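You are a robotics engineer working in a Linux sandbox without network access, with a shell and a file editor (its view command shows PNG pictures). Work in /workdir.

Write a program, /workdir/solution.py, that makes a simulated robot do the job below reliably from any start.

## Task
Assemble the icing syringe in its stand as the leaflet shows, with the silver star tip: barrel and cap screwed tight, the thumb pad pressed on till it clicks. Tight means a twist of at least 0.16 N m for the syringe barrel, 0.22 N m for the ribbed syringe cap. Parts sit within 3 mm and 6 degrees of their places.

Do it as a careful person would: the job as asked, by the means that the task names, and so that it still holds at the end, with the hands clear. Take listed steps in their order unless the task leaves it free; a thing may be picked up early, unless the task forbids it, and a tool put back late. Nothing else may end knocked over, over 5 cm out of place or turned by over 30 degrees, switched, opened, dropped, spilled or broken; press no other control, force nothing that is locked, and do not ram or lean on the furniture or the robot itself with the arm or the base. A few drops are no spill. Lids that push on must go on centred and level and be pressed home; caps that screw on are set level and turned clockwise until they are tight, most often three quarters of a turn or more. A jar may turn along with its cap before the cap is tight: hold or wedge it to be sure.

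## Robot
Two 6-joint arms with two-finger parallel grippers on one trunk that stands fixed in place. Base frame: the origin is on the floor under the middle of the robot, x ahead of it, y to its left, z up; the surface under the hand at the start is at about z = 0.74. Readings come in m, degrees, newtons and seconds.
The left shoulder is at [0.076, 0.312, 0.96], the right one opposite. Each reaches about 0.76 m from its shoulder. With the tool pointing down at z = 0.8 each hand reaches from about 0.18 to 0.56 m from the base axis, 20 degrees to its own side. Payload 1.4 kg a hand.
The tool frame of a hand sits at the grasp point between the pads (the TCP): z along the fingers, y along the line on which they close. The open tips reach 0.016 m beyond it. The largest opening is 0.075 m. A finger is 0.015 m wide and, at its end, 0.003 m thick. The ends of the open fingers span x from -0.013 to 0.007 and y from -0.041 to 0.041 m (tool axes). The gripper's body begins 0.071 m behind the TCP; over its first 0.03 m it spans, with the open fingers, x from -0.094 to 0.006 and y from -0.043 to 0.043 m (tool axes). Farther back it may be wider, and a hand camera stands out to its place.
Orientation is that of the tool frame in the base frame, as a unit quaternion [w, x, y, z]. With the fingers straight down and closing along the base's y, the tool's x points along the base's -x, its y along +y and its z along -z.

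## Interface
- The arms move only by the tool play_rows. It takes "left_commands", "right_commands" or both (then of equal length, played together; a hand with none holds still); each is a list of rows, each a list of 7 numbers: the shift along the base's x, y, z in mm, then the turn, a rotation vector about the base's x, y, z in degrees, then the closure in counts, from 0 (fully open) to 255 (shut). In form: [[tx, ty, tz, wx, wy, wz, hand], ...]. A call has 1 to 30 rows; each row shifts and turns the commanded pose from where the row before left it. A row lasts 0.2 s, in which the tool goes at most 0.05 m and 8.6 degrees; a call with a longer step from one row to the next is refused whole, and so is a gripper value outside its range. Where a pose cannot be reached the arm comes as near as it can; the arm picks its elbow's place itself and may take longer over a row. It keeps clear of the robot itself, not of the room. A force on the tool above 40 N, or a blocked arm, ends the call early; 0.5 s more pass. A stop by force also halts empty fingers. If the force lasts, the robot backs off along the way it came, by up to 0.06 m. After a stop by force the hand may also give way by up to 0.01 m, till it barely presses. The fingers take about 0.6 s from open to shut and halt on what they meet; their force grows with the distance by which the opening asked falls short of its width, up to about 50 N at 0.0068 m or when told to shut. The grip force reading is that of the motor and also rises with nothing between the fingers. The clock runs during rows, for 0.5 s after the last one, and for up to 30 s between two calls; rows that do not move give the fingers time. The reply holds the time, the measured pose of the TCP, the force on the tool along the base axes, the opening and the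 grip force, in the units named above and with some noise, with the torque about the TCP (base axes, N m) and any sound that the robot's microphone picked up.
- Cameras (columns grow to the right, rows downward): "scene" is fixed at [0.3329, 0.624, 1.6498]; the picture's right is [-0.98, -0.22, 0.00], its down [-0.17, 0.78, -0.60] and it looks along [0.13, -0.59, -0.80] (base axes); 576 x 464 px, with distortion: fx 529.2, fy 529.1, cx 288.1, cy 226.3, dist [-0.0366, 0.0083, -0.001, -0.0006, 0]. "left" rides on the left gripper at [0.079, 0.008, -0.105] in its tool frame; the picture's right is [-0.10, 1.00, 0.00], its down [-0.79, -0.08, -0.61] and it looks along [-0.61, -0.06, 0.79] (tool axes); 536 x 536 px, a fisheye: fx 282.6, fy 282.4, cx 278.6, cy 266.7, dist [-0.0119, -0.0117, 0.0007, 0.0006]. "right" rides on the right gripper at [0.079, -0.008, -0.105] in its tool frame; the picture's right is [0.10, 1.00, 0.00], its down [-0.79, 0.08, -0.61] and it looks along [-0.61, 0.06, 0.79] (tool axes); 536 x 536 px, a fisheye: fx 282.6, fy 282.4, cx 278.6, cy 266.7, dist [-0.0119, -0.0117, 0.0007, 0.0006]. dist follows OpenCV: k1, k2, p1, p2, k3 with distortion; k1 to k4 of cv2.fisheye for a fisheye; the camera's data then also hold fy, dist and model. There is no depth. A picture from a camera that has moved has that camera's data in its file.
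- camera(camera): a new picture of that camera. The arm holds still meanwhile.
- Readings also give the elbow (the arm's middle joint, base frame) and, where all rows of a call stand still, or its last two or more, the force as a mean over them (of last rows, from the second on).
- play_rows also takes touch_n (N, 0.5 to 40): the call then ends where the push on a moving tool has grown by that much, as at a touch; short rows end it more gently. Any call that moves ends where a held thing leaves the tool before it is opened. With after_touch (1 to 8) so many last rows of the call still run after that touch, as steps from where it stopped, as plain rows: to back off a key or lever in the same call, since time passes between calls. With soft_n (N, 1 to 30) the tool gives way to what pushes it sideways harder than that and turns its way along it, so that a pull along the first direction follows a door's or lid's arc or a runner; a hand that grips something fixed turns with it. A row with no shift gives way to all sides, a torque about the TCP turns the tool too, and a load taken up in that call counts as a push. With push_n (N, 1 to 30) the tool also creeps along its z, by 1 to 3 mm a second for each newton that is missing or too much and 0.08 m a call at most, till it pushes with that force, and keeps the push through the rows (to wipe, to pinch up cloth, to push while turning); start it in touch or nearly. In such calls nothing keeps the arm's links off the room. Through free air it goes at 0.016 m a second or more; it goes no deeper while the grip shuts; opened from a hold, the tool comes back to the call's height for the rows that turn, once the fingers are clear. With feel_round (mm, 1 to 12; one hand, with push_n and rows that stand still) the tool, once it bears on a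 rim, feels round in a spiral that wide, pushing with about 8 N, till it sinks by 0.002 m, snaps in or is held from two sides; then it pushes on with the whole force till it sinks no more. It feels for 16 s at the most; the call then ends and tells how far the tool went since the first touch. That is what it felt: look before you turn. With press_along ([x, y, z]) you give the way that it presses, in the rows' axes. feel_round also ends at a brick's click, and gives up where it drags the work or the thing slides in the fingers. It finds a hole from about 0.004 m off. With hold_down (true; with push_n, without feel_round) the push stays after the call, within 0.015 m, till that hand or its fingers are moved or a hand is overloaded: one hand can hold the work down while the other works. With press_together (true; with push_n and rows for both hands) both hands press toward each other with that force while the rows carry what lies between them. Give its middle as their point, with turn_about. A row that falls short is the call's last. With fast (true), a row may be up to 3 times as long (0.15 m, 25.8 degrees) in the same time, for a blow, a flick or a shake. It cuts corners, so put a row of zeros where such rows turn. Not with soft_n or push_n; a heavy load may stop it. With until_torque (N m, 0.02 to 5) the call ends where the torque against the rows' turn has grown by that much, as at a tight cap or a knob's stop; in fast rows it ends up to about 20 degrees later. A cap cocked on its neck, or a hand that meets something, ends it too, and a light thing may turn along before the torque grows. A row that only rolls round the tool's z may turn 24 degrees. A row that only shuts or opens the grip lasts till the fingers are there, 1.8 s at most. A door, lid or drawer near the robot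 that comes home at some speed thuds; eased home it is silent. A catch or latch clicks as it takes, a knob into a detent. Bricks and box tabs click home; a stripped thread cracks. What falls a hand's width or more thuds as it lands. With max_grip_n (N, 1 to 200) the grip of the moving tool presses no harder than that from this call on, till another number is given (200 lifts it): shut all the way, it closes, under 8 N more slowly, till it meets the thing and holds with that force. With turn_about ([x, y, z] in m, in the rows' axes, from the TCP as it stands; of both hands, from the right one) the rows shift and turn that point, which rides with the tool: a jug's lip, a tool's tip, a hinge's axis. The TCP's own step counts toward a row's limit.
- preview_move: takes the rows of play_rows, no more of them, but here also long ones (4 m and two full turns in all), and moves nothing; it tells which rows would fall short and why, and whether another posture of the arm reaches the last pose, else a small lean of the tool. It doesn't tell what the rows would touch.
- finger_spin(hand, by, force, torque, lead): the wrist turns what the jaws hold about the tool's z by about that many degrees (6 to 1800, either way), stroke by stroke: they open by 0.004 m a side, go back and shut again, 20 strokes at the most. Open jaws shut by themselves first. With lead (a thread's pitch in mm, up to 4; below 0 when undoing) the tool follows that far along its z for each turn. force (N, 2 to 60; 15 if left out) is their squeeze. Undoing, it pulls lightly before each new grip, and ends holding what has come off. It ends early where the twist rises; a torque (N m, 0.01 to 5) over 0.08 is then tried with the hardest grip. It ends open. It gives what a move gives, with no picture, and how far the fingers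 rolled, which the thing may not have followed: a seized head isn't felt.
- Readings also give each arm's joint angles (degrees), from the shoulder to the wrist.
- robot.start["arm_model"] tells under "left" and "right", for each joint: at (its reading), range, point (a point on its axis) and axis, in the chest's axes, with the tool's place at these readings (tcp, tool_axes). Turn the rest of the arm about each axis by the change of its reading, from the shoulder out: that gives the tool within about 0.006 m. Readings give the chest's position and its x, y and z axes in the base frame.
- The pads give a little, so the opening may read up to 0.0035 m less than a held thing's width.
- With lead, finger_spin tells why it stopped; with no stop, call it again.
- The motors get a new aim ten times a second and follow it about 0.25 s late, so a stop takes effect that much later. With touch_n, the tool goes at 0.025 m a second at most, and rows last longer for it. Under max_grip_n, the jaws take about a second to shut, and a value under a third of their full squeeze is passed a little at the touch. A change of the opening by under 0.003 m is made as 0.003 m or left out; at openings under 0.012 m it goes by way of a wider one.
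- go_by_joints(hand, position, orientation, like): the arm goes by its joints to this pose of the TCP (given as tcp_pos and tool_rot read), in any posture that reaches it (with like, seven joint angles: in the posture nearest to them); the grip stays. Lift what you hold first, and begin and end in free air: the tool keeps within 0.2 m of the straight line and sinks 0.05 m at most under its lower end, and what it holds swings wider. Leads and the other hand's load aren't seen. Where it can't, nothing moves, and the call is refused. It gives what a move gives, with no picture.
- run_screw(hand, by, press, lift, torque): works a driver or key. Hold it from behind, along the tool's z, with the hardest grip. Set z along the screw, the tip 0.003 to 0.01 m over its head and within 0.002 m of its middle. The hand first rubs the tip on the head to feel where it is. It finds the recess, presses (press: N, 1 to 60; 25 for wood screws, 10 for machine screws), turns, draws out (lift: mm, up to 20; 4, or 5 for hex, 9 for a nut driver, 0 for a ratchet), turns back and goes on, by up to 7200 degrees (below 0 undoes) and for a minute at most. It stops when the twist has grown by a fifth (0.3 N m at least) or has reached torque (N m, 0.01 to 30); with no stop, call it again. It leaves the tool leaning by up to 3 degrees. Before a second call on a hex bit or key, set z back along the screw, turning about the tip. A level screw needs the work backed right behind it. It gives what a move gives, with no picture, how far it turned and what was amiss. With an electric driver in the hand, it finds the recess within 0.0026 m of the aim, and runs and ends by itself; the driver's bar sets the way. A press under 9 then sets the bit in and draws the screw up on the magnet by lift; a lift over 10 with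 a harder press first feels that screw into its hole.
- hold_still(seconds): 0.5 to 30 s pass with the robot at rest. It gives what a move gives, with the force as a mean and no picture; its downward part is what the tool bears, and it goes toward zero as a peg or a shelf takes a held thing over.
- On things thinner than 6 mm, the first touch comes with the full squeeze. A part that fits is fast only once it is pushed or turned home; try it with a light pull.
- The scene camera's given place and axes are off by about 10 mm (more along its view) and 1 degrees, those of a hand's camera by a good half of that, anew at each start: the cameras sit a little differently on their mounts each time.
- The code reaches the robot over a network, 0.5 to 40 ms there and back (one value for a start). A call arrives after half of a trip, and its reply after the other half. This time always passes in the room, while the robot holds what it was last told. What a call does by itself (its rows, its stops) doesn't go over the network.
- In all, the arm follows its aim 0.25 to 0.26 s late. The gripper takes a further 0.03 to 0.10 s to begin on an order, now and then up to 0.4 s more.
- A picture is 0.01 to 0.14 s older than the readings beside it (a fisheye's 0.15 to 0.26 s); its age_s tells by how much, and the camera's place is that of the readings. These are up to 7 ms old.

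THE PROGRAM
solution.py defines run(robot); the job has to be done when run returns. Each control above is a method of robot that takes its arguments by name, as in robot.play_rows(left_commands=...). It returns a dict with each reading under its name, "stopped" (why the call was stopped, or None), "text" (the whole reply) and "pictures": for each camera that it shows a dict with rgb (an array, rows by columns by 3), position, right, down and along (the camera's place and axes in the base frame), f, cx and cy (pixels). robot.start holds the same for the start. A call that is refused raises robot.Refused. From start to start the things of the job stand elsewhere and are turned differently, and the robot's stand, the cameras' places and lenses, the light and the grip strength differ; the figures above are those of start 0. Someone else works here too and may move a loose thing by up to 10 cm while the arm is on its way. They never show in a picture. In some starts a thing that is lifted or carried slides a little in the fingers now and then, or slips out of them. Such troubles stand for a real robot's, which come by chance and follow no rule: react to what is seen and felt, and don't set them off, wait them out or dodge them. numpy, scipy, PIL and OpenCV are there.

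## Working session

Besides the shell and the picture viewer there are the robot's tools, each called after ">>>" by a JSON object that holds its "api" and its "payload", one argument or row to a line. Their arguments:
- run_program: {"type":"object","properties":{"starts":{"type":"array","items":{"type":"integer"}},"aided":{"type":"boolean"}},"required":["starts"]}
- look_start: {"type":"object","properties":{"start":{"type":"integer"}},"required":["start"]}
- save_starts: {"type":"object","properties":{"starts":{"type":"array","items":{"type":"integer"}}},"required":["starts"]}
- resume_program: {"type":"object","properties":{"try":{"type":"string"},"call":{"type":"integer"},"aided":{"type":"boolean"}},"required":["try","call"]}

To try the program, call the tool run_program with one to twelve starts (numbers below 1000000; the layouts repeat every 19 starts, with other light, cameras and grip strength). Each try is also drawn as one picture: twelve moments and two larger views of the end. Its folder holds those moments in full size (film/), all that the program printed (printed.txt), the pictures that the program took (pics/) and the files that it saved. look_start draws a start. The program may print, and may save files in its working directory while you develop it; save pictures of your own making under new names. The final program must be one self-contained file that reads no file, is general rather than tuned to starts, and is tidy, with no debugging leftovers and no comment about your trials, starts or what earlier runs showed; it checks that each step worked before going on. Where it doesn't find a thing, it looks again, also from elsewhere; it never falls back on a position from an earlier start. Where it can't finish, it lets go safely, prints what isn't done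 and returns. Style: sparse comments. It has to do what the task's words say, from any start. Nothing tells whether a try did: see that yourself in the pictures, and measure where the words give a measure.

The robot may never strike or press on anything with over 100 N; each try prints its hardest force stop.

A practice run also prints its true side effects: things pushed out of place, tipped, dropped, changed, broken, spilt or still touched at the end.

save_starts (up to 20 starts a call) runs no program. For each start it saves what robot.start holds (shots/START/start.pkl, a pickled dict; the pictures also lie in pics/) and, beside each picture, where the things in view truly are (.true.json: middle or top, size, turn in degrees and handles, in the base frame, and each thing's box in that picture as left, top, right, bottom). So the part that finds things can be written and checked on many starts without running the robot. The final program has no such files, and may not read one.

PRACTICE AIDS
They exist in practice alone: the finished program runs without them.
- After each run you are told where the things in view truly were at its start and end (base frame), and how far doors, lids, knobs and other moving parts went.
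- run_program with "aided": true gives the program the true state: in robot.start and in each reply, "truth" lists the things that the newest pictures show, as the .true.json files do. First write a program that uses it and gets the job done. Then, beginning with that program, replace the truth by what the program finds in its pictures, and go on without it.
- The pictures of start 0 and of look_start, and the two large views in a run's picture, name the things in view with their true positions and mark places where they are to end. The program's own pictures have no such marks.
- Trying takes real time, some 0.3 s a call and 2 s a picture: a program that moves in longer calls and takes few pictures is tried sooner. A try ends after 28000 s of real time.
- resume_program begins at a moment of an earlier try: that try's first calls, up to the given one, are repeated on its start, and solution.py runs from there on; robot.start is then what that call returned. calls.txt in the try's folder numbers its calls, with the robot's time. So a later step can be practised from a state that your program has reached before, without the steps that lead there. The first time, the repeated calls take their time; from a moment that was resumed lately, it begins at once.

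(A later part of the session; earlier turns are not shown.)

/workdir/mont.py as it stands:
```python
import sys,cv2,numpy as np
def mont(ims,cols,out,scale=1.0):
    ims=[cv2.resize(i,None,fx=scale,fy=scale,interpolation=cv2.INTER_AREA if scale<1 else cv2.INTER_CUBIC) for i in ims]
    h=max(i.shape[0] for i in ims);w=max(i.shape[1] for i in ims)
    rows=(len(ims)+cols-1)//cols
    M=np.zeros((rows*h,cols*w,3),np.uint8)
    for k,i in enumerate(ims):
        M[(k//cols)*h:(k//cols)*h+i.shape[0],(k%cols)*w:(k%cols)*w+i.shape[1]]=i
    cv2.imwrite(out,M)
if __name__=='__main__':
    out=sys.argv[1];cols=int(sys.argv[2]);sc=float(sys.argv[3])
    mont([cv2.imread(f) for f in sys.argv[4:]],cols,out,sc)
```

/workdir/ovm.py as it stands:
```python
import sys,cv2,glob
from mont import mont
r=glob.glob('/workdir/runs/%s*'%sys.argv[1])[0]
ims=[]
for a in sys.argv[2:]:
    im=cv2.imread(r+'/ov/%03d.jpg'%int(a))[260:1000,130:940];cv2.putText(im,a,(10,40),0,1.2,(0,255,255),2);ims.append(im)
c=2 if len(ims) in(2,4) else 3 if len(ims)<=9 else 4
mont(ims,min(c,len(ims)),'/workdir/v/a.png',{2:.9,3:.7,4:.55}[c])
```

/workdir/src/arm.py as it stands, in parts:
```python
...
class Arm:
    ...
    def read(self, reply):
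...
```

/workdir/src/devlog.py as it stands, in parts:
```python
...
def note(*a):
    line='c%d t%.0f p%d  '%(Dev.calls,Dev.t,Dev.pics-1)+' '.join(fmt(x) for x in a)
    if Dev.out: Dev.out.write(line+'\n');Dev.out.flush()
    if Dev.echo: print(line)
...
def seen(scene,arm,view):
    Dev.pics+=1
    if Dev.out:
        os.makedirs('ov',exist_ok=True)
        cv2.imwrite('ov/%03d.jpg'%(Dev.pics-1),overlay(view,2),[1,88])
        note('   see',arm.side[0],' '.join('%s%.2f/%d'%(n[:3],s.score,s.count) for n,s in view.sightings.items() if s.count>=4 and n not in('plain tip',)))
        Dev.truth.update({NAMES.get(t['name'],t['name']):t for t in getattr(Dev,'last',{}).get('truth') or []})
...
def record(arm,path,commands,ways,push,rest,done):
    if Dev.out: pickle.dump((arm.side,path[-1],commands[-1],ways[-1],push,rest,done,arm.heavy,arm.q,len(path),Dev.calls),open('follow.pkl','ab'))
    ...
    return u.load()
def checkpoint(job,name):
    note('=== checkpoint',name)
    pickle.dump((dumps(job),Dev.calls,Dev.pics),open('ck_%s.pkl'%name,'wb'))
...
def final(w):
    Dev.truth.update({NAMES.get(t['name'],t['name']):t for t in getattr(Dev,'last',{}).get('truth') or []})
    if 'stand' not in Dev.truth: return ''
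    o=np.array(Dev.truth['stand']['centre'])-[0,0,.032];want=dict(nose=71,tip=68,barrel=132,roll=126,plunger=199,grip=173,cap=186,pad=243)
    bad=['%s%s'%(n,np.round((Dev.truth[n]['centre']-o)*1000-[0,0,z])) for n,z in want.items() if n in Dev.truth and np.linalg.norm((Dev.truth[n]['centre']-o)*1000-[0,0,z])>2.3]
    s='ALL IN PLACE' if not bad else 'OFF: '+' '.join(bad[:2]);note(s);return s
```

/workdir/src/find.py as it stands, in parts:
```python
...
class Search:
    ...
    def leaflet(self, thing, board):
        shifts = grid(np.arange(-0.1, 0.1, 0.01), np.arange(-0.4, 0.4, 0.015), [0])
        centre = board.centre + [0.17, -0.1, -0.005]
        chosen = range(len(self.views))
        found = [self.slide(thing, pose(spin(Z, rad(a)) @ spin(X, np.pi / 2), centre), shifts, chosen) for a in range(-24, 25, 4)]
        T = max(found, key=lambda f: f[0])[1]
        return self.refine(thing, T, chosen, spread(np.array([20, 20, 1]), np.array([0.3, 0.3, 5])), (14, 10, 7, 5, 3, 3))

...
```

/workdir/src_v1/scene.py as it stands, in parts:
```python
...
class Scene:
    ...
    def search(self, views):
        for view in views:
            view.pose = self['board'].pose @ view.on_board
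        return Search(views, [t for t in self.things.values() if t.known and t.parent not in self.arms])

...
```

```bash
cd /workdir && cat src/hand.py src/belief.py src/find.py src/route.py
```

```text
from view import *

OPEN = 0.075
MOUNTS = {'left': pose(rot(rad([-28.45, -31.3, 91.75])), [0.079, 0.0078, -0.1047]),
          'right': pose(rot(rad([-30.6, -27.7, 81.1])), [0.079, -0.0078, -0.1042])}
FINGER = np.array([[-43.5, 0, -40.4], [-17.8, 0, -0.7], [-4.2, 0, 15.1], [6.5, 0, 14.75], [6.9, 2.45, 14.5],
                   [7.1, 7.15, -12.5], [7.3, 22.8, -50.7]]) / 1000


def both_fingers(P, gap):
    P = P + [0, gap / 2, 0]
    return np.r_[P, P * [1, -1, 1]]


def hand_corners(gap):
    finger = np.array([[7, 0, 16], [7, 3, 16], [-6, 0, 16], [-6, 3, 16], [-18, 0, 0], [-18, 5, 0], [7, 24, -50],
                       [-55, 0, -33], [-55, 15, -33], [-94, 0, -48], [-94, 24, -50]]) / 1000
    a = np.arange(12) * np.pi / 6
    rings = [np.c_[r * np.cos(a) + x, r * np.sin(a), z + 0 * a] for x, r, z in
             ((-44, 51, -61), (-44, 35, -120), (-44, 35, -175), (82, 18, -108), (82, 18, -136))]
    return np.r_[both_fingers(finger, gap), np.concatenate(rings) / 1000]


def hand_distance(P, gap, camera=True):
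    """Roughly how far points in the tool's frame are from the hand."""
    x, y, z = np.moveaxis(np.float32(P) * 1000, -1, 0)
    y, r = abs(y) - gap * 500, np.hypot(x + 44, y)
    outer = np.minimum(y - 5.2 + 0.17 * z, 0.92 * (y - 2 + 0.42 * z))
    back = np.minimum(0.7 * (z - x - 20), 0.36 * (2.6 * z - x + 28))
    finger = np.maximum.reduce([-y, outer, y - 25, x - 7, back, -94 - x, z - 16, -70 - z])
    body = np.minimum(np.maximum.reduce([r - 51, z + 61, -101 - z]), np.maximum.reduce([r - 35, z + 70, -200 - z]))
    d = np.minimum(finger, body)
    if camera:
        d = np.minimum(d, norm(np.float32(P) * 1000 - np.float32([82, 0, -122]), axis=-1) - 20)
    return d / 1000


def hand_hides(P, eye, gap):
    """Which points the hand hides from another camera; all in the tool's frame."""
    d, t = unit(eye - P), np.full(len(P), 0.002)
    hidden = np.zeros(len(P), bool)
    for _ in range(14):
        step = hand_distance(P + t[:, None] * d, gap)
        hidden |= step < 0.0008
        t = np.minimum(t + np.maximum(step, 0.003), norm(eye - P, axis=1))
    return hidden


def hand_mask(view, mount, gap):
    """Where the picture shows the hand that carries its camera."""
    end = [[-45, 0, -40], [-18, 0, -0.7], [-4, 0, 15], [7, 0, 15], [7, 2.5, 15], [7, 7.2, -12.5], [7, 0, -12.5]]
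    root = [[7, 7.2, -12.5], [7, 0, -12.5], [-45, 0, -40], [7.5, 24, -50], [8, 25, -72], [8, 0, -72], [-60, 0, -72],
            [-60, 25, -72]]
    mask, t = np.zeros(view.free.shape, np.uint8), np.linspace(0, 1, 5)[:, None, None, None]
    for piece in (end, root):
        for P in np.split(both_fingers(np.array(piece) / 1000, gap), 2):
            P = (P * t + P[:, None] * (1 - t)).reshape(-1, 3)
            cv2.fillConvexPoly(mask, cv2.convexHull(np.int32(view.lens.project(apply(inv(mount), P)))), 1)
    uv = view.lens.project(apply(inv(mount), [[0.008, y, -0.062] for y in np.linspace(-0.062, 0.062, 15)]))
    cv2.fillPoly(mask, [np.int32(np.r_[uv, [[uv[-1, 0], 600], [uv[0, 0], 600]]])], 1)
    return cv2.dilate(mask, np.ones((5, 5), np.uint8))


def fit_mount(views, side):
    """The camera's true place on the hand, from the outline of the open fingers."""
    sides = np.array([[0, -1, 0], [0, -1, 0], [0, -1, 1], [0, 0, 1], [0, 1, 0], [0, 1, 0]], float)
    P, tangent, out = [], [], []
    for a, b, facing in zip(FINGER, FINGER[1:], sides):
        n = max(2, int(norm(b - a) / 0.0015))
        P += list(a + np.outer((np.arange(n) + 0.5) / n, b - a))
        tangent, out = tangent + [unit(b - a)] * n, out + [facing] * n
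    outline = [both_fingers(np.array(P), OPEN), both_fingers(np.array(tangent), 0), both_fingers(np.array(out), 0),
               np.zeros(2 * len(P), int)]
    x, sigma = np.zeros(6), spread(5, 0.4)
    for reach in (25, 25, 20, 12, 8, 6, 4, 3, 2, 2, 2):
        C, H, g = nudged(MOUNTS[side], x), np.diag(sigma ** -2), -x / sigma ** 2
        for view in views:
            P, gain, shift, weight = view.edges(C, outline, reach, ramp(view.image.max(2), 85, 55))
            h, b = normal_equations(-np.c_[gain, np.cross(P - C[:3, 3], gain)], shift, weight, reach)
            H, g = H + h, g + b
        x += np.linalg.solve(H, g)
    return nudged(MOUNTS[side], x)
from parts import *
from hand import *


class Belief:
    """One Gaussian over the errors of the arms and the poses of the things."""

    def __init__(self):
        self.x, self.P = np.zeros(0), np.zeros((0, 0))

    def claim(self, sigma):
        self.x, self.P = np.r_[self.x, 0 * sigma], block_diag(self.P, np.diag(sigma ** 2))
        return slice(len(self.x) - len(sigma), len(self.x))

    def fade(self, slot, keep, sigma):
        self.x[slot] *= keep
        self.P[slot] *= np.reshape(keep, (-1, 1))
        self.P[:, slot] *= keep
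        self.P[slot, slot] += np.diag(sigma ** 2)


class Thing:
    def __init__(self, name, shape, belief):
        self.name, self.shape, self.belief = name, shape, belief
        self.middle = shape.box.mean(0)
        self.size = norm(shape.skin - self.middle, axis=1).max()
        self.height = shape.box[1, 2]
        self.slot = belief.claim(np.zeros(6))
        self.base = self.parent = None
        self.merit = 0.0

    @property
    def colour(self):
        """The colour to look for; that of the roll is washed out by the barrel."""
        return None if self.name == 'roll' and getattr(self.parent, 'name', '') == 'stand' else COLOURS.get(self.name)

    @property
    def known(self):
        return self.base is not None and getattr(self.parent, 'known', True)

    def put(self, T, sigma, parent=None):
        """Set the pose, given in the room's frame. The thing then rides on its parent, a thing or an arm."""
        self.parent = parent
        self.base = (T if parent is None else inv(parent.pose) @ T) @ pose(p=self.middle)
        self.belief.fade(self.slot, 0, sigma)

    def forget(self):
        self.base = self.parent = None

    def loosen(self, sigma):
        self.belief.fade(self.slot, 1, sigma)

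    @property
    def pose(self):
        T = nudged(self.base, self.belief.x[self.slot]) @ pose(p=-self.middle)
        return T if self.parent is None else self.parent.pose @ T

    @property
    def centre(self):
        return apply(self.pose, self.middle)

    def contours(self, eye):
        """The solid's contours; the roll is soft, and flatter while it is held."""
        P, *rest = self.shape.contours(eye)
        if self.name == 'roll' and hasattr(self.parent, 'gap'):
            across = self.base[1, :3]
            P = P - np.outer(P @ across, across) * max(0.98 - self.parent.gap / 0.032, 0)
        return [P, *rest]

    def jacobian(self):
        J = np.zeros((6, len(self.belief.x))) if self.parent is None else self.parent.jacobian()
        J[:, self.slot] = twists(np.eye(3) if self.parent is None else self.parent.pose[:3, :3], self.centre)
        return J


class Sighting:
    """The edges of one solid in one picture."""

    def __init__(self, view, thing, screens=()):
        self.view, self.thing, self.screens = view, thing, screens
        self.eye, self.reach, self.score, self.count = None, 40.0, 0.0, 0.0

    def outline(self, T, C):
        """The contour points in view, found anew when the viewpoint has changed."""
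        C = inv(T) @ C
        if self.eye is None or angle(C[:3, 3] - self.thing.middle, self.eye - self.thing.middle) > 0.7:
            self.eye, points = C[:3, 3], self.thing.contours(C[:3, 3])
            uv = self.view.lens.project(apply(inv(C), points[0]))
            keep = np.zeros(len(uv), bool) if not len(uv) else sample(self.view.free, uv)[0] > 0.5
            if self.thing.name == 'table':
                keep &= points[3] == 0
            for hides in self.screens:
                if keep.any():
                    keep[keep] = ~hides(apply(T, points[0][keep]), apply(T, self.eye))
            self.points = [v[keep] for v in points]
            self.weight = np.minimum(1, 0.11 * self.thing.shape.step / norm(self.points[0] - self.eye, axis=1))
            self.count = self.weight.sum()
        return self.points

    def measure(self, T, C, reach, play=1):
        """What the edges say about the solid's motion, as information on a twist of the room's frame."""
        points = self.outline(T, C)
        if self.count < 4:
            self.score = 0.0
            return np.zeros((6, 6)), np.zeros(6)
        P, gain, shift, merit = self.view.edges(inv(T) @ C, points, reach, self.view.cue(self.thing.colour))
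        P, gain = apply(T, P), gain @ T[:3, :3].T
        self.rows = np.c_[gain, np.cross(P, gain)]
        plain = points[3] != 1
        weight = self.weight * merit * np.where(plain, 1, 0.6 if reach < 4 else 0.1)
        H, g = normal_equations(self.rows, shift, weight, reach)
        centre = apply(T, self.thing.middle)
        A = twists(np.eye(3), centre) * spread(0.7 * norm(centre - C[:3, 3]), 0.1)
        K = np.linalg.inv(np.eye(6) + H @ A @ A.T)
        left = shift - self.rows @ np.linalg.solve(H + np.linalg.inv(play ** 2 * A @ A.T), g)
        self.score = np.average(np.minimum(merit / 0.3, 1) * np.exp(-left ** 2), weights=self.weight * (plain + 0.3))
        return K @ H, K @ g


def screen(thing):
    """A test for which points the thing hides from an eye."""
    back, shape = inv(thing.pose), thing.shape
    return lambda P, eye: shape.hides(apply(back, P), apply(back, eye))


def overlap(a, b, eye):
    near = [max(norm(t.centre - eye), t.size) for t in (a, b)]
    return angle(a.centre - eye, b.centre - eye) < deg(np.arcsin(a.size / near[0]) + np.arcsin(b.size / near[1]))


def absorb(belief, arm, sightings):
    """Update the belief from one picture. Things that do not show where they are expected are left out."""
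    x0, P0 = belief.x.copy(), belief.P
    P, used = P0, list(sightings)
    for turn in range(14):
        C, moves = arm.pose @ arm.mount, arm.jacobian()
        H, g, before = np.zeros_like(P0), np.zeros_like(x0), belief.x
        for s in used:
            T, J = s.thing.pose, s.thing.jacobian() - moves
            if turn == 0:
                s.measure(T, C, 2)
            if s.count >= 4:
                doubt = np.sqrt(np.mean(np.sum(s.rows @ (J @ P @ J.T) * s.rows, 1)))
                s.reach = np.clip(2.5 * doubt, max(2, 0.6 * s.reach if turn else 3), s.reach)
                h, b = s.measure(T, C, s.reach)
                trust = 1 if s.thing.colour or s.reach < 6 else 0.3
                H, g = H + trust * J.T @ h @ J, g + trust * J.T @ b
        P = np.linalg.solve(np.eye(len(x0)) + P0 @ H, P0)
        step = x0 + P @ (g + H @ (before - x0)) - before
        belief.x = before + step
        if all(s.reach == 2 for s in used if s.count >= 4):
            good = [s for s in used if s.score > 0.3]
            if len(good) == len(used) and step @ H @ step < 3:
                break
            used = good
    belief.P = (P + P.T) / 2
from belief import *

ROUND, HALF = range(0, 360, 15), range(0, 180, 15)
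RESTS = {'stand': [(0, [0, 20, 40])],
         'grip': [(0, HALF)],
         'nose': [(0, [0, 20, 40]), (180, [0, 20, 40]), (90, ROUND[::2])],
         'pad': [(0, [0]), (180, [0]), (53, ROUND[::2])],
         'roll': [(0, [0]), (90, HALF)],
         'cap': [(0, [0]), (180, [0]), (90, ROUND[::2])],
         'barrel': [(90, ROUND), (0, [0]), (180, [0])],
         'plunger': [(0, [0]), (99, ROUND), (66, ROUND)],
         'tip': [(0, [0]), (82, ROUND), (180, [0])]}
PIVOTS = {'barrel': [46.5, 53.5, 60.5], 'pad': [10, 15], 'nose': [10, 15], 'cap': [8.5]}


def rivals(thing, T):
    """The given pose and those that look much like it."""
    others = [pose(p=slip * Z) for slip in (-0.014, 0.014) if thing.name == 'barrel']
    others += [pose(spin(Z, rad(a))) for a in (20, 40) if thing.name in ('nose', 'stand')]
    flips = [pose(DOWN, z * Z / 500) for z in PIVOTS.get(thing.name, [])]
    turns = [np.eye(4)] + others * (thing.name == 'nose')
    return [T, *(T @ D for D in others), *(T @ F @ D for F in flips for D in turns)]


class Search:
    """Looks for things in a set of pictures whose viewpoints are known."""

    def __init__(self, views, known):
        self.views, self.known = views, []
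        x, y, _ = known[0].pose[:3, 3]
        self.axes = x + np.arange(-0.31, 0.27, 0.006), y + np.arange(-0.6, 0.6, 0.006), np.arange(0.746, 0.805, 0.011)
        self.unclaimed = [v.free.copy() for v in views]
        self.pixels = [v.project(grid(*self.axes).reshape(len(self.axes[0]), -1, 3)) for v in views]
        self.filled = np.exp(-0.8 * sum(sample(v.free * (1 - v.cue('odd')), uv) for v, uv in zip(views, self.pixels)))
        for thing in known:
            self.claim(thing)

    def claim(self, thing):
        """Leave out of the search whatever a known thing accounts for."""
        self.known += [thing] * (thing.name != 'table')
        for view, mask in zip(self.views, self.unclaimed):
            uv = np.int32(view.project(apply(thing.pose, thing.shape.P)))
            if thing.name == 'table':
                d = view.lens.rays(np.dstack(np.indices(mask.shape)[::-1])[::4, ::4] + 1.5) @ view.pose[:3, :3].T
                P = view.pose[:3, 3] + d * (TABLE - view.pose[2, 3]) / np.minimum(d[..., 2:], -1e-3)
                on = np.all(abs(P - thing.centre)[..., :2] < np.ptp(thing.shape.box, axis=0)[:2] / 2 - 0.02, -1)
                mask *= cv2.resize(np.float32(on), mask.shape[::-1])
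            elif thing.name == 'board':
                for point in uv.tolist():
                    cv2.circle(mask, point, 5, 0, -1)
            else:
                cv2.fillConvexPoly(mask, cv2.convexHull(uv), 0)
                cv2.polylines(mask, [cv2.convexHull(uv)], True, 0, 11 if thing.name == 'leaflet' else 5)

    def places(self, thing, count):
        """The likeliest spots of the table for a part."""
        votes, voters = 0, 1.5
        for view, mask, uv in zip(self.views, self.unclaimed, self.pixels):
            votes, voters = votes + sample(view.cue(thing.colour or 'odd') * mask, uv), voters + sample(mask, uv)
        votes = (votes * self.filled / voters).reshape([len(a) for a in self.axes])
        votes = ndimage.gaussian_filter(np.sum(votes ** 2, 2), 0.35 * thing.size / 0.006)
        peaks = np.argwhere((votes == ndimage.maximum_filter(votes, 5)) & (votes > 0.08 * votes.max() + 1e-4))
        peaks = peaks[np.argsort(-votes[tuple(peaks.T)])[:count]]
        return [np.array([self.axes[0][i], self.axes[1][j], 0.765]) for i, j in peaks]

    def nearest(self, thing, place, count=5):
        around = place + grid(*[[-0.4 * thing.size, 0.4 * thing.size]] * 2, [0])
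        merit = [sample(v.free + mask, v.project(around)).mean() / norm(place - v.pose[:3, 3])
                 for v, mask in zip(self.views, self.unclaimed)]
        return [i for i in np.argsort(merit)[::-1][:count] if merit[i] > 0.5]

    def slide(self, thing, T, shifts, chosen):
        """The shift of pose T at which the thing's outline fits best, and how well."""
        total, weight = sum(self.views[i].match(thing, T, shifts, 0.7 * self.unclaimed[i] + 0.3 * self.views[i].free)
                            for i in chosen) + np.outer([0, 0.5], np.ones(len(shifts)))
        best = np.argmax(total / weight)
        return total[best] / weight[best], shifted(T, shifts[best])

    def refine(self, thing, T, chosen, sigma, reaches=(9, 7, 5, 4, 3, 3, 3)):
        """Fit the edges in all chosen pictures. Gives the share of edges that were found, and the pose."""
        screens = [screen(t) for t in self.known if not t.shape.clear and
                   (t.name == 'board' or norm(t.centre - apply(T, thing.middle)) < t.size + thing.size + 0.08)]
        sightings = [Sighting(self.views[i], thing, screens) for i in chosen]
        start, x = T @ pose(p=thing.middle), np.zeros(6)
        for reach in reaches:
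            A = twists(np.eye(3), apply(T, thing.middle))
            H, g = map(sum, zip(*(s.measure(T, s.view.pose, reach, 8) for s in sightings)))
            x += np.linalg.solve(A.T @ H @ A + np.diag(sigma ** -2), A.T @ g - x / sigma ** 2)
            T = nudged(start, x) @ pose(p=-thing.middle)
        counts = np.sqrt([s.count for s in sightings])
        fit = self.slide(thing, T, np.zeros((1, 3)), chosen)[0]
        sunk = max(TABLE - 0.002 - apply(T, thing.shape.P)[:, 2].min(), 0) * (thing.name in RESTS)
        return counts @ [s.score for s in sightings] / (counts.sum() + 3) + 0.4 * fit - 30 * sunk, T

    def leaflet(self, thing, board):
        shifts = grid(np.arange(-0.1, 0.1, 0.01), np.arange(-0.4, 0.4, 0.015), [0])
        centre = board.centre + [0.17, -0.1, -0.005]
        chosen = range(len(self.views))
        found = [self.slide(thing, pose(spin(Z, rad(a)) @ spin(X, np.pi / 2), centre), shifts, chosen) for a in range(-24, 25, 4)]
        T = max(found, key=lambda f: f[0])[1]
        return self.refine(thing, T, chosen, spread(np.array([20, 20, 1]), np.array([0.3, 0.3, 5])), (14, 10, 7, 5, 3, 3))

    def again(self, thing):
        """How well a thing fits near where it was."""
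        chosen = self.nearest(thing, thing.centre)
        return self.refine(thing, thing.pose, chosen, spread(5, 8 if thing.name in RESTS else 1)) if chosen else (0, None)

    def part(self, thing):
        """The pose of a part and the share of its edges that were found."""
        shifts = grid(*[np.linspace(-0.45, 0.45, 11) * thing.size] * 2, [0, BOARD - TABLE])
        places = [(place, self.nearest(thing, place)) for place in self.places(thing, 3)]
        best = 0, None, None
        for tilt, turns in RESTS[thing.name]:
            found = []
            for R in spin(Z, rad(turns)) @ spin(Y, rad(tilt)):
                skin = thing.shape.skin @ R.T
                for place, chosen in places:
                    T = pose(R, [*(place - skin.mean(0))[:2], TABLE - skin[:, 2].min()])
                    found.append((*self.slide(thing, T, shifts, chosen[:4]), chosen))
            found.sort(key=lambda f: -f[0])
            tried = [(*self.refine(thing, T, chosen, spread(8, 15)), chosen) for fit, T, chosen in found[:3]
                     if chosen and fit > 0.75 * found[0][0]]
            note(thing.name, tilt, np.round([p[0][:2] for p in places], 2).tolist(), np.round([f[0] for f in found[:4]], 2), np.round([f[0] for f in tried], 2))
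            best = max(tried + [best], key=lambda f: f[0])
            if best[0] > 0.85:
                break
        if best[1] is None:
            return 0, None
        tried = [self.refine(thing, T, best[2], spread(5, 10), (7, 5, 4, 3, 3)) for T in rivals(thing, best[1])]
        note('   rivals', np.round([f[0] for f in tried], 2))
        return max(tried + [best[:2]], key=lambda f: f[0])
from arm import *
from scipy.spatial import cKDTree


class Stuck(Exception):
    """A step cannot be done, or did not work."""


def hand_skin(gap):
    t = np.linspace(0, 1, 6)[:, None, None]
    corners = hand_corners(gap)
    pieces = corners[:11], corners[11:22], corners[22:58:3], corners[58::4]
    return np.concatenate([corners] + [(P * t + np.roll(P, k, 0) * (1 - t))[1:-1].reshape(-1, 3) for P in pieces for k in (2, 4)])


def link_points(arm, q):
    joints = arm.links(q)[0]
    t = np.linspace(0, 1, 7)[:, None]
    return np.concatenate([joints[..., None, 2, :] * (1 - t) + joints[..., None, 3, :] * t, joints[..., None, 4, :]], -2)


class Room:
    """What one arm has to keep clear of."""

    def __init__(self, scene, arm, skip=(), partner=True):
        self.arm, self.board = arm, scene['board']
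        skip = [*skip, *filter(None, [arm.held, not partner and scene.other(arm).held])]
        things = [t for t in scene.things.values() if t.known and t.name not in ('table', 'board')
                  and t not in skip and not (t.parent in skip and t.parent.parent is arm)]
        clouds = [apply(t.pose, np.r_[t.shape.skin[:int(t.size * 8000)], t.shape.P[::4]]) for t in things]
        clouds.append(grid([0.12, 0.16], np.arange(-0.45, 0.46, 0.025), np.arange(0.74, 0.92, 0.025)))
        self.cloud, self.links = np.concatenate(clouds), np.full((1, 3), 9.0)
        self.tree = cKDTree(self.cloud)
        if partner:
            other = scene.other(arm)
            self.add(apply(other.pose, hand_skin(other.gap)), link_points(other, other.q))

    def add(self, hand, links):
        self.cloud, self.links = np.r_[self.cloud, hand], np.r_[self.links, links]
        self.tree = cKDTree(self.cloud)

    def height(self, P):
        """How far the lowest of each set of points is from the board and the table."""
        beside = (abs(P - self.board.pose[:3, 3])[..., :2] - self.board.shape.box[1, :2]).max(-1)
        return np.minimum(P[..., 2] - TABLE, np.maximum(P[..., 2] - BOARD, beside - 0.002)).min(-1)

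    def around(self, T, gap):
        """How far the hand at each pose is from other things."""
        middle = apply(T, np.array([[-0.02, 0, -0.07]]))[:, 0]
        cloud = self.cloud[cKDTree(middle).query(self.cloud, distance_upper_bound=0.19)[0] < 1]
        room = hand_distance(apply(inv(T), self.links), gap).min(1) - 0.05
        if len(cloud):
            room = np.minimum(room, hand_distance(apply(np.float32(inv(T)), np.float32(cloud)), gap).min(1))
        return np.minimum(room, 0.05)

    def clearance(self, q):
        """The least distance of the arm and its load from everything else."""
        arm, T, links = self.arm, self.arm.links(q)[2], link_points(self.arm, q)
        rooms = [self.around(T, arm.gap), self.height(apply(T, hand_corners(arm.gap))), self.height(links) - 0.045,
                 self.tree.query(links, distance_upper_bound=0.1)[0].min(1) - 0.045,
                 norm(links[:, :, None] - self.links, axis=-1).min((1, 2)) - 0.11]
        if arm.held:
            P = apply(T @ inv(arm.pose) @ arm.held.pose, arm.held.shape.skin[:120])
            rooms += [self.height(P) - 0.002, self.tree.query(P, distance_upper_bound=0.05)[0].min(1) - 0.004]
        return np.min(rooms, 0)

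    def route(self, goal):
        """Joint angles along a clear way to the goal."""
        arm, best = self.arm, (-1, None)
        ends = np.array([arm.q, goal])
        places, rooms = arm.links(ends)[2][:, :3, 3], 0.7 * self.clearance(ends) - 0.001
        for stops in self.detours(goal):
            stops = np.clip([*stops, goal], *(arm.chain.range + [[0.03], [-0.03]]))
            path = np.concatenate([arm.sweep(b, a) for a, b in zip([arm.q, *stops], stops)])
            fine = np.concatenate([path, (path[1:] + path[:-1]) / 2])
            away = norm(arm.links(fine)[2][:, None, :3, 3] - places, axis=2)
            spare = np.min(self.clearance(fine) - np.minimum(0.04 if arm.heavy else 0.025, (rooms + 0.25 * away).min(1)))
            best = max(best, (spare, path), key=lambda b: b[0])
            if spare > 0:
                break
        if best[0] < (-0.02 if arm.heavy else -0.008):
            raise Stuck('no clear way for the %s arm' % arm.side)
        return best[1]

    def detours(self, goal):
        arm = self.arm

        def above(q, rise):
            T = arm.links(q)[2]
            up, slack = arm.solve(shifted(T, rise * (Z + 0.3 * unit((arm.chain.base - T[:3, 3]) * [1, 1, 0]))))
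            return up if slack > 0 else q + rise * np.array([0, -2.5, 0.5, 0, 0, 0])

        yield []
        for rise in (0.04, 0.08, 0.14, 0.2):
            first, last = above(arm.q, rise), above(goal, rise)
            yield from ([above((arm.q + goal) / 2, rise)], [first], [last], [first, last])
        chance = np.random.default_rng(0)
        for _ in range(80):
            rises, t = chance.uniform(0, 0.15, 3), chance.uniform(0, 1, 6)
            between = arm.q * t + goal * (1 - t) + chance.normal(0, [0.2, 0.2, 0.2, 0.3, 0.2, 0])
            yield [above(q, rise) for q, rise in zip((arm.q, between, goal), rises)]
```

```bash
cd /workdir && cat > build.py <<'EOF'
"builds final.py from src/"
import ast,re,sys
ORDER='geo chain lens shape view parts hand belief arm find scene route grasp work job'.split()
HEAD='''"""Assembles the icing syringe in its stand.

The hand cameras keep up one belief about where the parts are and how far the arms are from their readings.
Each part is then fetched, lined up over the stand, lowered, let go and checked, in the order of the leaflet.
"""
from collections import namedtuple
from contextlib import suppress

import cv2
import numpy as np
from scipy import ndimage
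from scipy.linalg import block_diag
from scipy.spatial import cKDTree
from scipy.spatial.transform import Rotation
'''
def strip(src):
    tree=ast.parse(src);drop=set()
    for n in ast.walk(tree):
        kill=isinstance(n,(ast.Import,ast.ImportFrom))
        kill|=isinstance(n,ast.Expr) and isinstance(n.value,ast.Call) and getattr(n.value.func,'id','') in('note','seen','record','checkpoint')
        kill|=isinstance(n,ast.If) and getattr(n.test,'id','')=='STOP'
        kill|=isinstance(n,ast.Assign) and getattr(n.targets[0],'id','')=='STOP'
        if kill: drop|=set(range(n.lineno,n.end_lineno+1))
    return '\n'.join(l for i,l in enumerate(src.split('\n'),1) if i not in drop).strip('\n')
out=HEAD
for m in ORDER:
    s=strip(open('src/%s.py'%m).read())
    out+=('\n' if m=='geo' else '\n\n')+s+'\n'
out=re.sub(r'\n{4,}','\n\n\n',out)
open('final.py','w').write(out)
tree=ast.parse(out)
names=[t.id for n in tree.body if isinstance(n,ast.Assign) for x in n.targets for t in ast.walk(x) if isinstance(t,ast.Name)]+[n.name for n in tree.body if isinstance(n,(ast.FunctionDef,ast.ClassDef))]
print('lines',out.count('\n'),'dups',{n for n in names if names.count(n)>1})
loads=[n.id for n in ast.walk(tree) if isinstance(n,ast.Name) and isinstance(n.ctx,ast.Load)];attrs=[n.attr for n in ast.walk(tree) if isinstance(n,ast.Attribute) and isinstance(n.ctx,ast.Load)]
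print('unused top',[n for n in names if n not in loads and n!='run'])
print('unused methods',[f.name for c in tree.body if isinstance(c,ast.ClassDef) for f in c.body if isinstance(f,ast.FunctionDef) and f.name not in attrs and f.name[:2]!='__'])
print('unused attrs',{n.attr for n in ast.walk(tree) if isinstance(n,ast.Attribute) and isinstance(n.ctx,ast.Store) and n.attr not in attrs})
for f in ast.walk(tree):
    if isinstance(f,ast.FunctionDef):
        st={n.id for n in ast.walk(f) if isinstance(n,ast.Name) and isinstance(n.ctx,ast.Store)}|{a.arg for a in f.args.args}
        ld={n.id for n in ast.walk(f) if isinstance(n,ast.Name) and isinstance(n.ctx,ast.Load)}
        u=st-ld-{'_','self'}
        if u: print('unused in',f.name,u)
print('dev words',[w for w in('note(','tru(','seen(','record(','STOP') if re.search(r'(?<![\w.])'+re.escape(w),out)])
print('long lines',[i for i,l in enumerate(out.split('\n'),1) if len(l)>130])
EOF
python build.py; cat sm.sh lg.sh; N=60 W=170 ./lg.sh 047_start17 269 360 "follow|settle|fit|guess"
```

```text
lines 2044 dups set()
unused top ['camera_pose']
unused methods []
unused attrs {'rgb', 'force'}
dev words []
long lines [146, 808, 1197, 1760, 1822]
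#!/bin/bash
# sm.sh run [pattern]: one-line events of all starts of a run
for d in runs/$1*; do echo "== $d"; grep -E "${2:-STUCK|RETRY|MOVED|TIGHT|CHECK|TEXT|REFUSED|Error}" $d/log.txt | sed 's/, / /g;s/  */ /g;s/\.\]/]/g;s/\. / /g;s/believed/b/;s/ t[0-9]* p/ p/;s/ yaw -*[0-9]*//' | grep -v "None stops so far" | sed "s,np.float64,," | cut -c1-${3:-120} | head -${N:-14}; tail -1 $d/log.txt | cut -c1-60; grep -A12 Traceback $d/printed.txt | tail -5; done
#!/bin/bash
# lg.sh run_start from_call to_call [pattern to drop] : short log
awk -v a=${2:-0} -v b=${3:-99999} '{n=substr($1,2)+0} n>=a&&n<=b' runs/$1*/log.txt | grep -v -E "${4:- see | follow | settle | guess | fit }" | sed 's/, / /g;s/  */ /g;s/\.\]/]/g;s/\. / /g;s/believed/b/;s/ t[0-9]* p/ p/;s/ yaw -*[0-9]*//' | grep -v "None stops so far" | cut -c1-${W:-150} | head -${N:-60}
c269 p55 see r tab0.89/71 boa0.92/221 blo0.87/74 lea0.63/42 sta0.61/325 nos0.14/143 tip0.59/79 bar0.57/479 rol0.78/11 plu0.77/95 gri0.81/92
c269 p55 watch stand 0.8124 325.5
c269 p55 CHECK barrel 0.5743 479.1 0 [-0.1 -0.0 0.5 | -0.1 0.0 -0.0] barrel true [ 0 0 132] tilt 0 b [-0.3 0.1 132.5]
c269 p55 DONE barrel barrel true [ 0 0 132] tilt 0 b [-0.2 0.0 132.0]
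c269 p55 === checkpoint roll
c269 p55 pick roll left 3.107 beta 108 [-0.0095 0 0.0029]
c274 p56 see l tab0.75/75 boa0.97/68 blo0.85/79 lea0.57/83 rol0.82/185
c274 p56 watch roll 0.8218 186
c276 p57 see l tab0.67/49 boa0.94/61 blo0.89/43 lea0.59/75 rol0.73/203
c276 p57 watch roll 0.7344 203.8
c278 p58 see l tab0.68/45 boa0.94/58 blo0.84/27 lea0.57/72 rol0.67/208
c278 p58 watch roll 0.6708 208.3
c279 p58 gap 0.0271 0.032 11.6
c281 p59 see l tab0.56/69 boa0.96/62 blo0.91/51 lea0.57/78 rol0.73/127
c281 p59 watch roll 0.7258 127.6
c281 p59 in hand [0.2 0.0 0.3 | 0.1 0.2 -0.2] gap 0.0258 up 0.02864
c281 p59 place True 2.355
c284 p60 see l tab0.90/79 boa0.82/150 lea0.39/153 sta0.18/49 nos0.09/99 tip0.49/71 bar0.15/169 rol0.57/126 plu0.53/104 gri0.79/96 cap0.77/63 pad0.59/36
c284 p60 watch roll 0.7065 133.5
c284 p60 watch stand 0.364 57.1
c290 p61 see l tab0.89/98 boa0.82/145 lea0.54/160 sta0.44/87 nos0.10/106 tip0.46/72 bar0.26/133 rol0.58/137 plu0.57/102 gri0.78/97 cap0.81/59 pad0.57/36
c290 p61 watch roll 0.5836 137.3
c290 p61 watch stand 0.5915 87.37
c295 p61 above [0.7 -0.3 3.0 | 0.1 -0.7 -0.1] roll true [ 2 0 218] tilt 170 b [0.5 -0.7 220.0]
c296 p61 landed [-0.1 -0.2 -2.5 | 0.4 0.4 -0.1] roll true [ 3 3 214] tilt 162 b [0.2 -0.8 214.5]
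c297 p61 lowered 0.1785 [-0.1 -0.9 2.0 | -0.7 0.5 0.1] 0.5 roll true [ 3 4 211] tilt 156 b [0.3 -0.8 211.5]
c298 p61 lowered 0.1735 [-1.4 -2.0 4.3 | -0.8 -0.1 -0.3] 4.1 roll true [ 4 5 209] tilt 154 b [-1.4 -2.0 208.8]
c300 p62 see l tab0.88/89 boa0.82/174 lea0.43/140 sta0.18/73 nos0.08/80 tip0.18/59 bar0.16/142 rol0.16/138 plu0.57/109 gri0.74/102 cap0.80/59 pad0.57/37
c300 p62 watch roll 0.6089 103
c300 p62 wriggled [7.3 33.9 15.3 | 27.7 -14.7 -2.1] roll true [ 4 11 208] tilt 135 b [-0.4 19.4 215.2]
c300 p62 RETRY roll [7.3 33.8 28.8 | 27.7 -14.7 -2.1]
c302 p63 see l tab0.90/84 boa0.82/166 lea0.54/120 sta0.23/48 rol0.61/105 plu0.55/106 gri0.78/100 cap0.81/59 pad0.62/36
c302 p63 watch roll 0.6093 105
c302 p63 watch stand 0.5202 55.09
c302 p63 STUCK the roll does not go in
c312 p64 see l tab0.79/65 boa0.78/236 blo0.89/154 lea0.52/143 rol0.59/104
c314 p65 see l tab0.83/31 boa0.84/352 blo0.91/159 lea0.51/169 sta0.53/226 nos0.36/13 bar0.38/9 rol0.68/102 plu0.59/99 gri0.75/88 cap0.78/49 pad0.56/37
c316 p66 see l tab0.69/102 boa0.77/265 blo0.54/5 lea0.53/58 sta0.53/303 nos0.25/82 tip0.65/58 bar0.64/391 rol0.65/103 plu0.41/71 gri0.77/77 cap0.75/41 pad0.53/33
c318 p67 see l tab0.66/85 boa0.85/272 blo0.79/110 lea0.58/147 sta0.87/47 rol0.67/103
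c320 p68 see r tab0.81/51 boa0.84/210 lea0.33/125 plu0.78/130 gri0.77/135 cap0.83/101 pad0.93/60
c322 p69 see r tab0.70/46 boa0.89/380 blo0.89/116 lea0.50/121 sta0.57/304 nos0.23/77 tip0.64/53 bar0.68/114 plu0.70/149 gri0.76/149 cap0.86/103 pad0.84/54
c324 p70 see r tab0.87/106 boa0.82/315 blo0.88/47 lea0.41/53 sta0.60/318 nos0.22/96 tip0.69/63 bar0.69/436 plu0.73/84 gri0.83/90 cap0.41/9 pad0.81/47
c326 p71 see r tab0.68/84 boa0.75/233 lea0.50/94 sta0.58/133 plu0.66/94 gri0.89/98 cap0.91/26 pad0.89/45
c326 p71 found leaflet 0.8543 [ 0.6082 -0.3023 0.7437] 
c326 p71 found stand 0.8575 [ 0.2723 -0.033 0.7397] err [-3 -2 0] tilt 0 true 0
c326 p71 found grip 1.422 [ 0.4013 -0.2297 0.7501] err [-2 -3 1] tilt 1 true 0
c326 p71 found pad 1.423 [ 0.4972 -0.4227 0.7498] err [-2 -3 0] tilt 1 true 0
c326 p71 found cap 1.21 [ 0.5369 -0.2629 0.7504] err [-2 -3 1] tilt 2 true 0
c326 p71 found plunger 1.184 [ 0.5002 -0.1958 0.7508] err [-2 -3 1] tilt 0 true 0
c326 p71 STUCK there is nowhere to take the roll
c336 p72 see l tab0.85/72 boa0.67/73 lea0.75/15 rol0.61/104
c338 p73 see l tab0.78/85 boa0.97/101 blo0.91/195 lea0.49/221 rol0.67/104
c340 p74 see l tab0.74/53 boa0.91/198 blo0.88/145 lea0.48/216 rol0.65/105 plu0.67/133 gri0.71/66 cap0.82/65 pad0.69/46
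c342 p75 see l tab0.94/57 boa0.81/386 blo0.87/148 lea0.54/74 sta0.58/388 nos0.19/117 tip0.68/84 bar0.69/536 rol0.66/105 plu0.52/105 gri0.80/96 cap0.80/52 pad0.64/40
c344 p76 see l tab0.68/86 boa0.84/274 blo0.82/111 lea0.53/150 sta0.84/48 rol0.69/105
c346 p77 see r tab0.57/61 boa0.89/80 lea0.39/107 plu0.44/25 cap0.79/109 pad0.95/75
c348 p78 see r tab0.86/66 boa0.93/102 lea0.45/171 plu0.77/181 gri0.89/63 cap0.84/133 pad0.93/72
c350 p79 see r tab0.78/63 boa0.92/203 blo0.93/161 lea0.57/187 plu0.74/178 cap0.81/96
c352 p80 see r tab0.57/61 boa0.84/366 blo0.89/123 lea0.43/126 sta0.63/400 nos0.19/151 tip0.75/93 bar0.67/636 plu0.71/138 gri0.85/141 cap0.82/93 pad0.85/49
c354 p81 see r tab0.69/84 boa0.80/228 lea0.50/95 sta0.64/113 plu0.63/94 gri0.89/99 cap0.81/43 pad0.88/45
```

```bash
cd /workdir && cat t22.py; python ovm.py 047_start17 58 59 60 61
```

```text
"zoom on a thing with its believed outline"
from t14 import *
run,name,n=sys.argv[1],sys.argv[2],int(sys.argv[3])
job,arm=load(run,n);S=job.scene;t=S[name];v=job.look(arm,t)
s=v.sightings[name];uv=v.project(apply(t.pose,s.points[0]));lo=np.int32(uv.min(0)-25).clip(0);hi=np.int32(uv.max(0)+25)
k=1300/max(hi-lo);im=cv2.resize(v.rgb[lo[1]:hi[1],lo[0]:hi[0],::-1],None,fx=k,fy=k,interpolation=cv2.INTER_CUBIC)
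for (u,w),kind in zip(uv,s.points[3]): cv2.circle(im,(int((u-lo[0]+.5)*k),int((w-lo[1]+.5)*k)),2,[(0,255,0),(255,0,0),(0,255,255)][kind],-1)
for o in sys.argv[4:]:
  for u,w in v.project(apply(S[o].pose,v.sightings[o].points[0])): cv2.circle(im,(int((u-lo[0]+.5)*k),int((w-lo[1]+.5)*k)),1,(0,0,0),-1)
cv2.imwrite('v/a.png',cv2.rotate(im,cv2.ROTATE_180))
```

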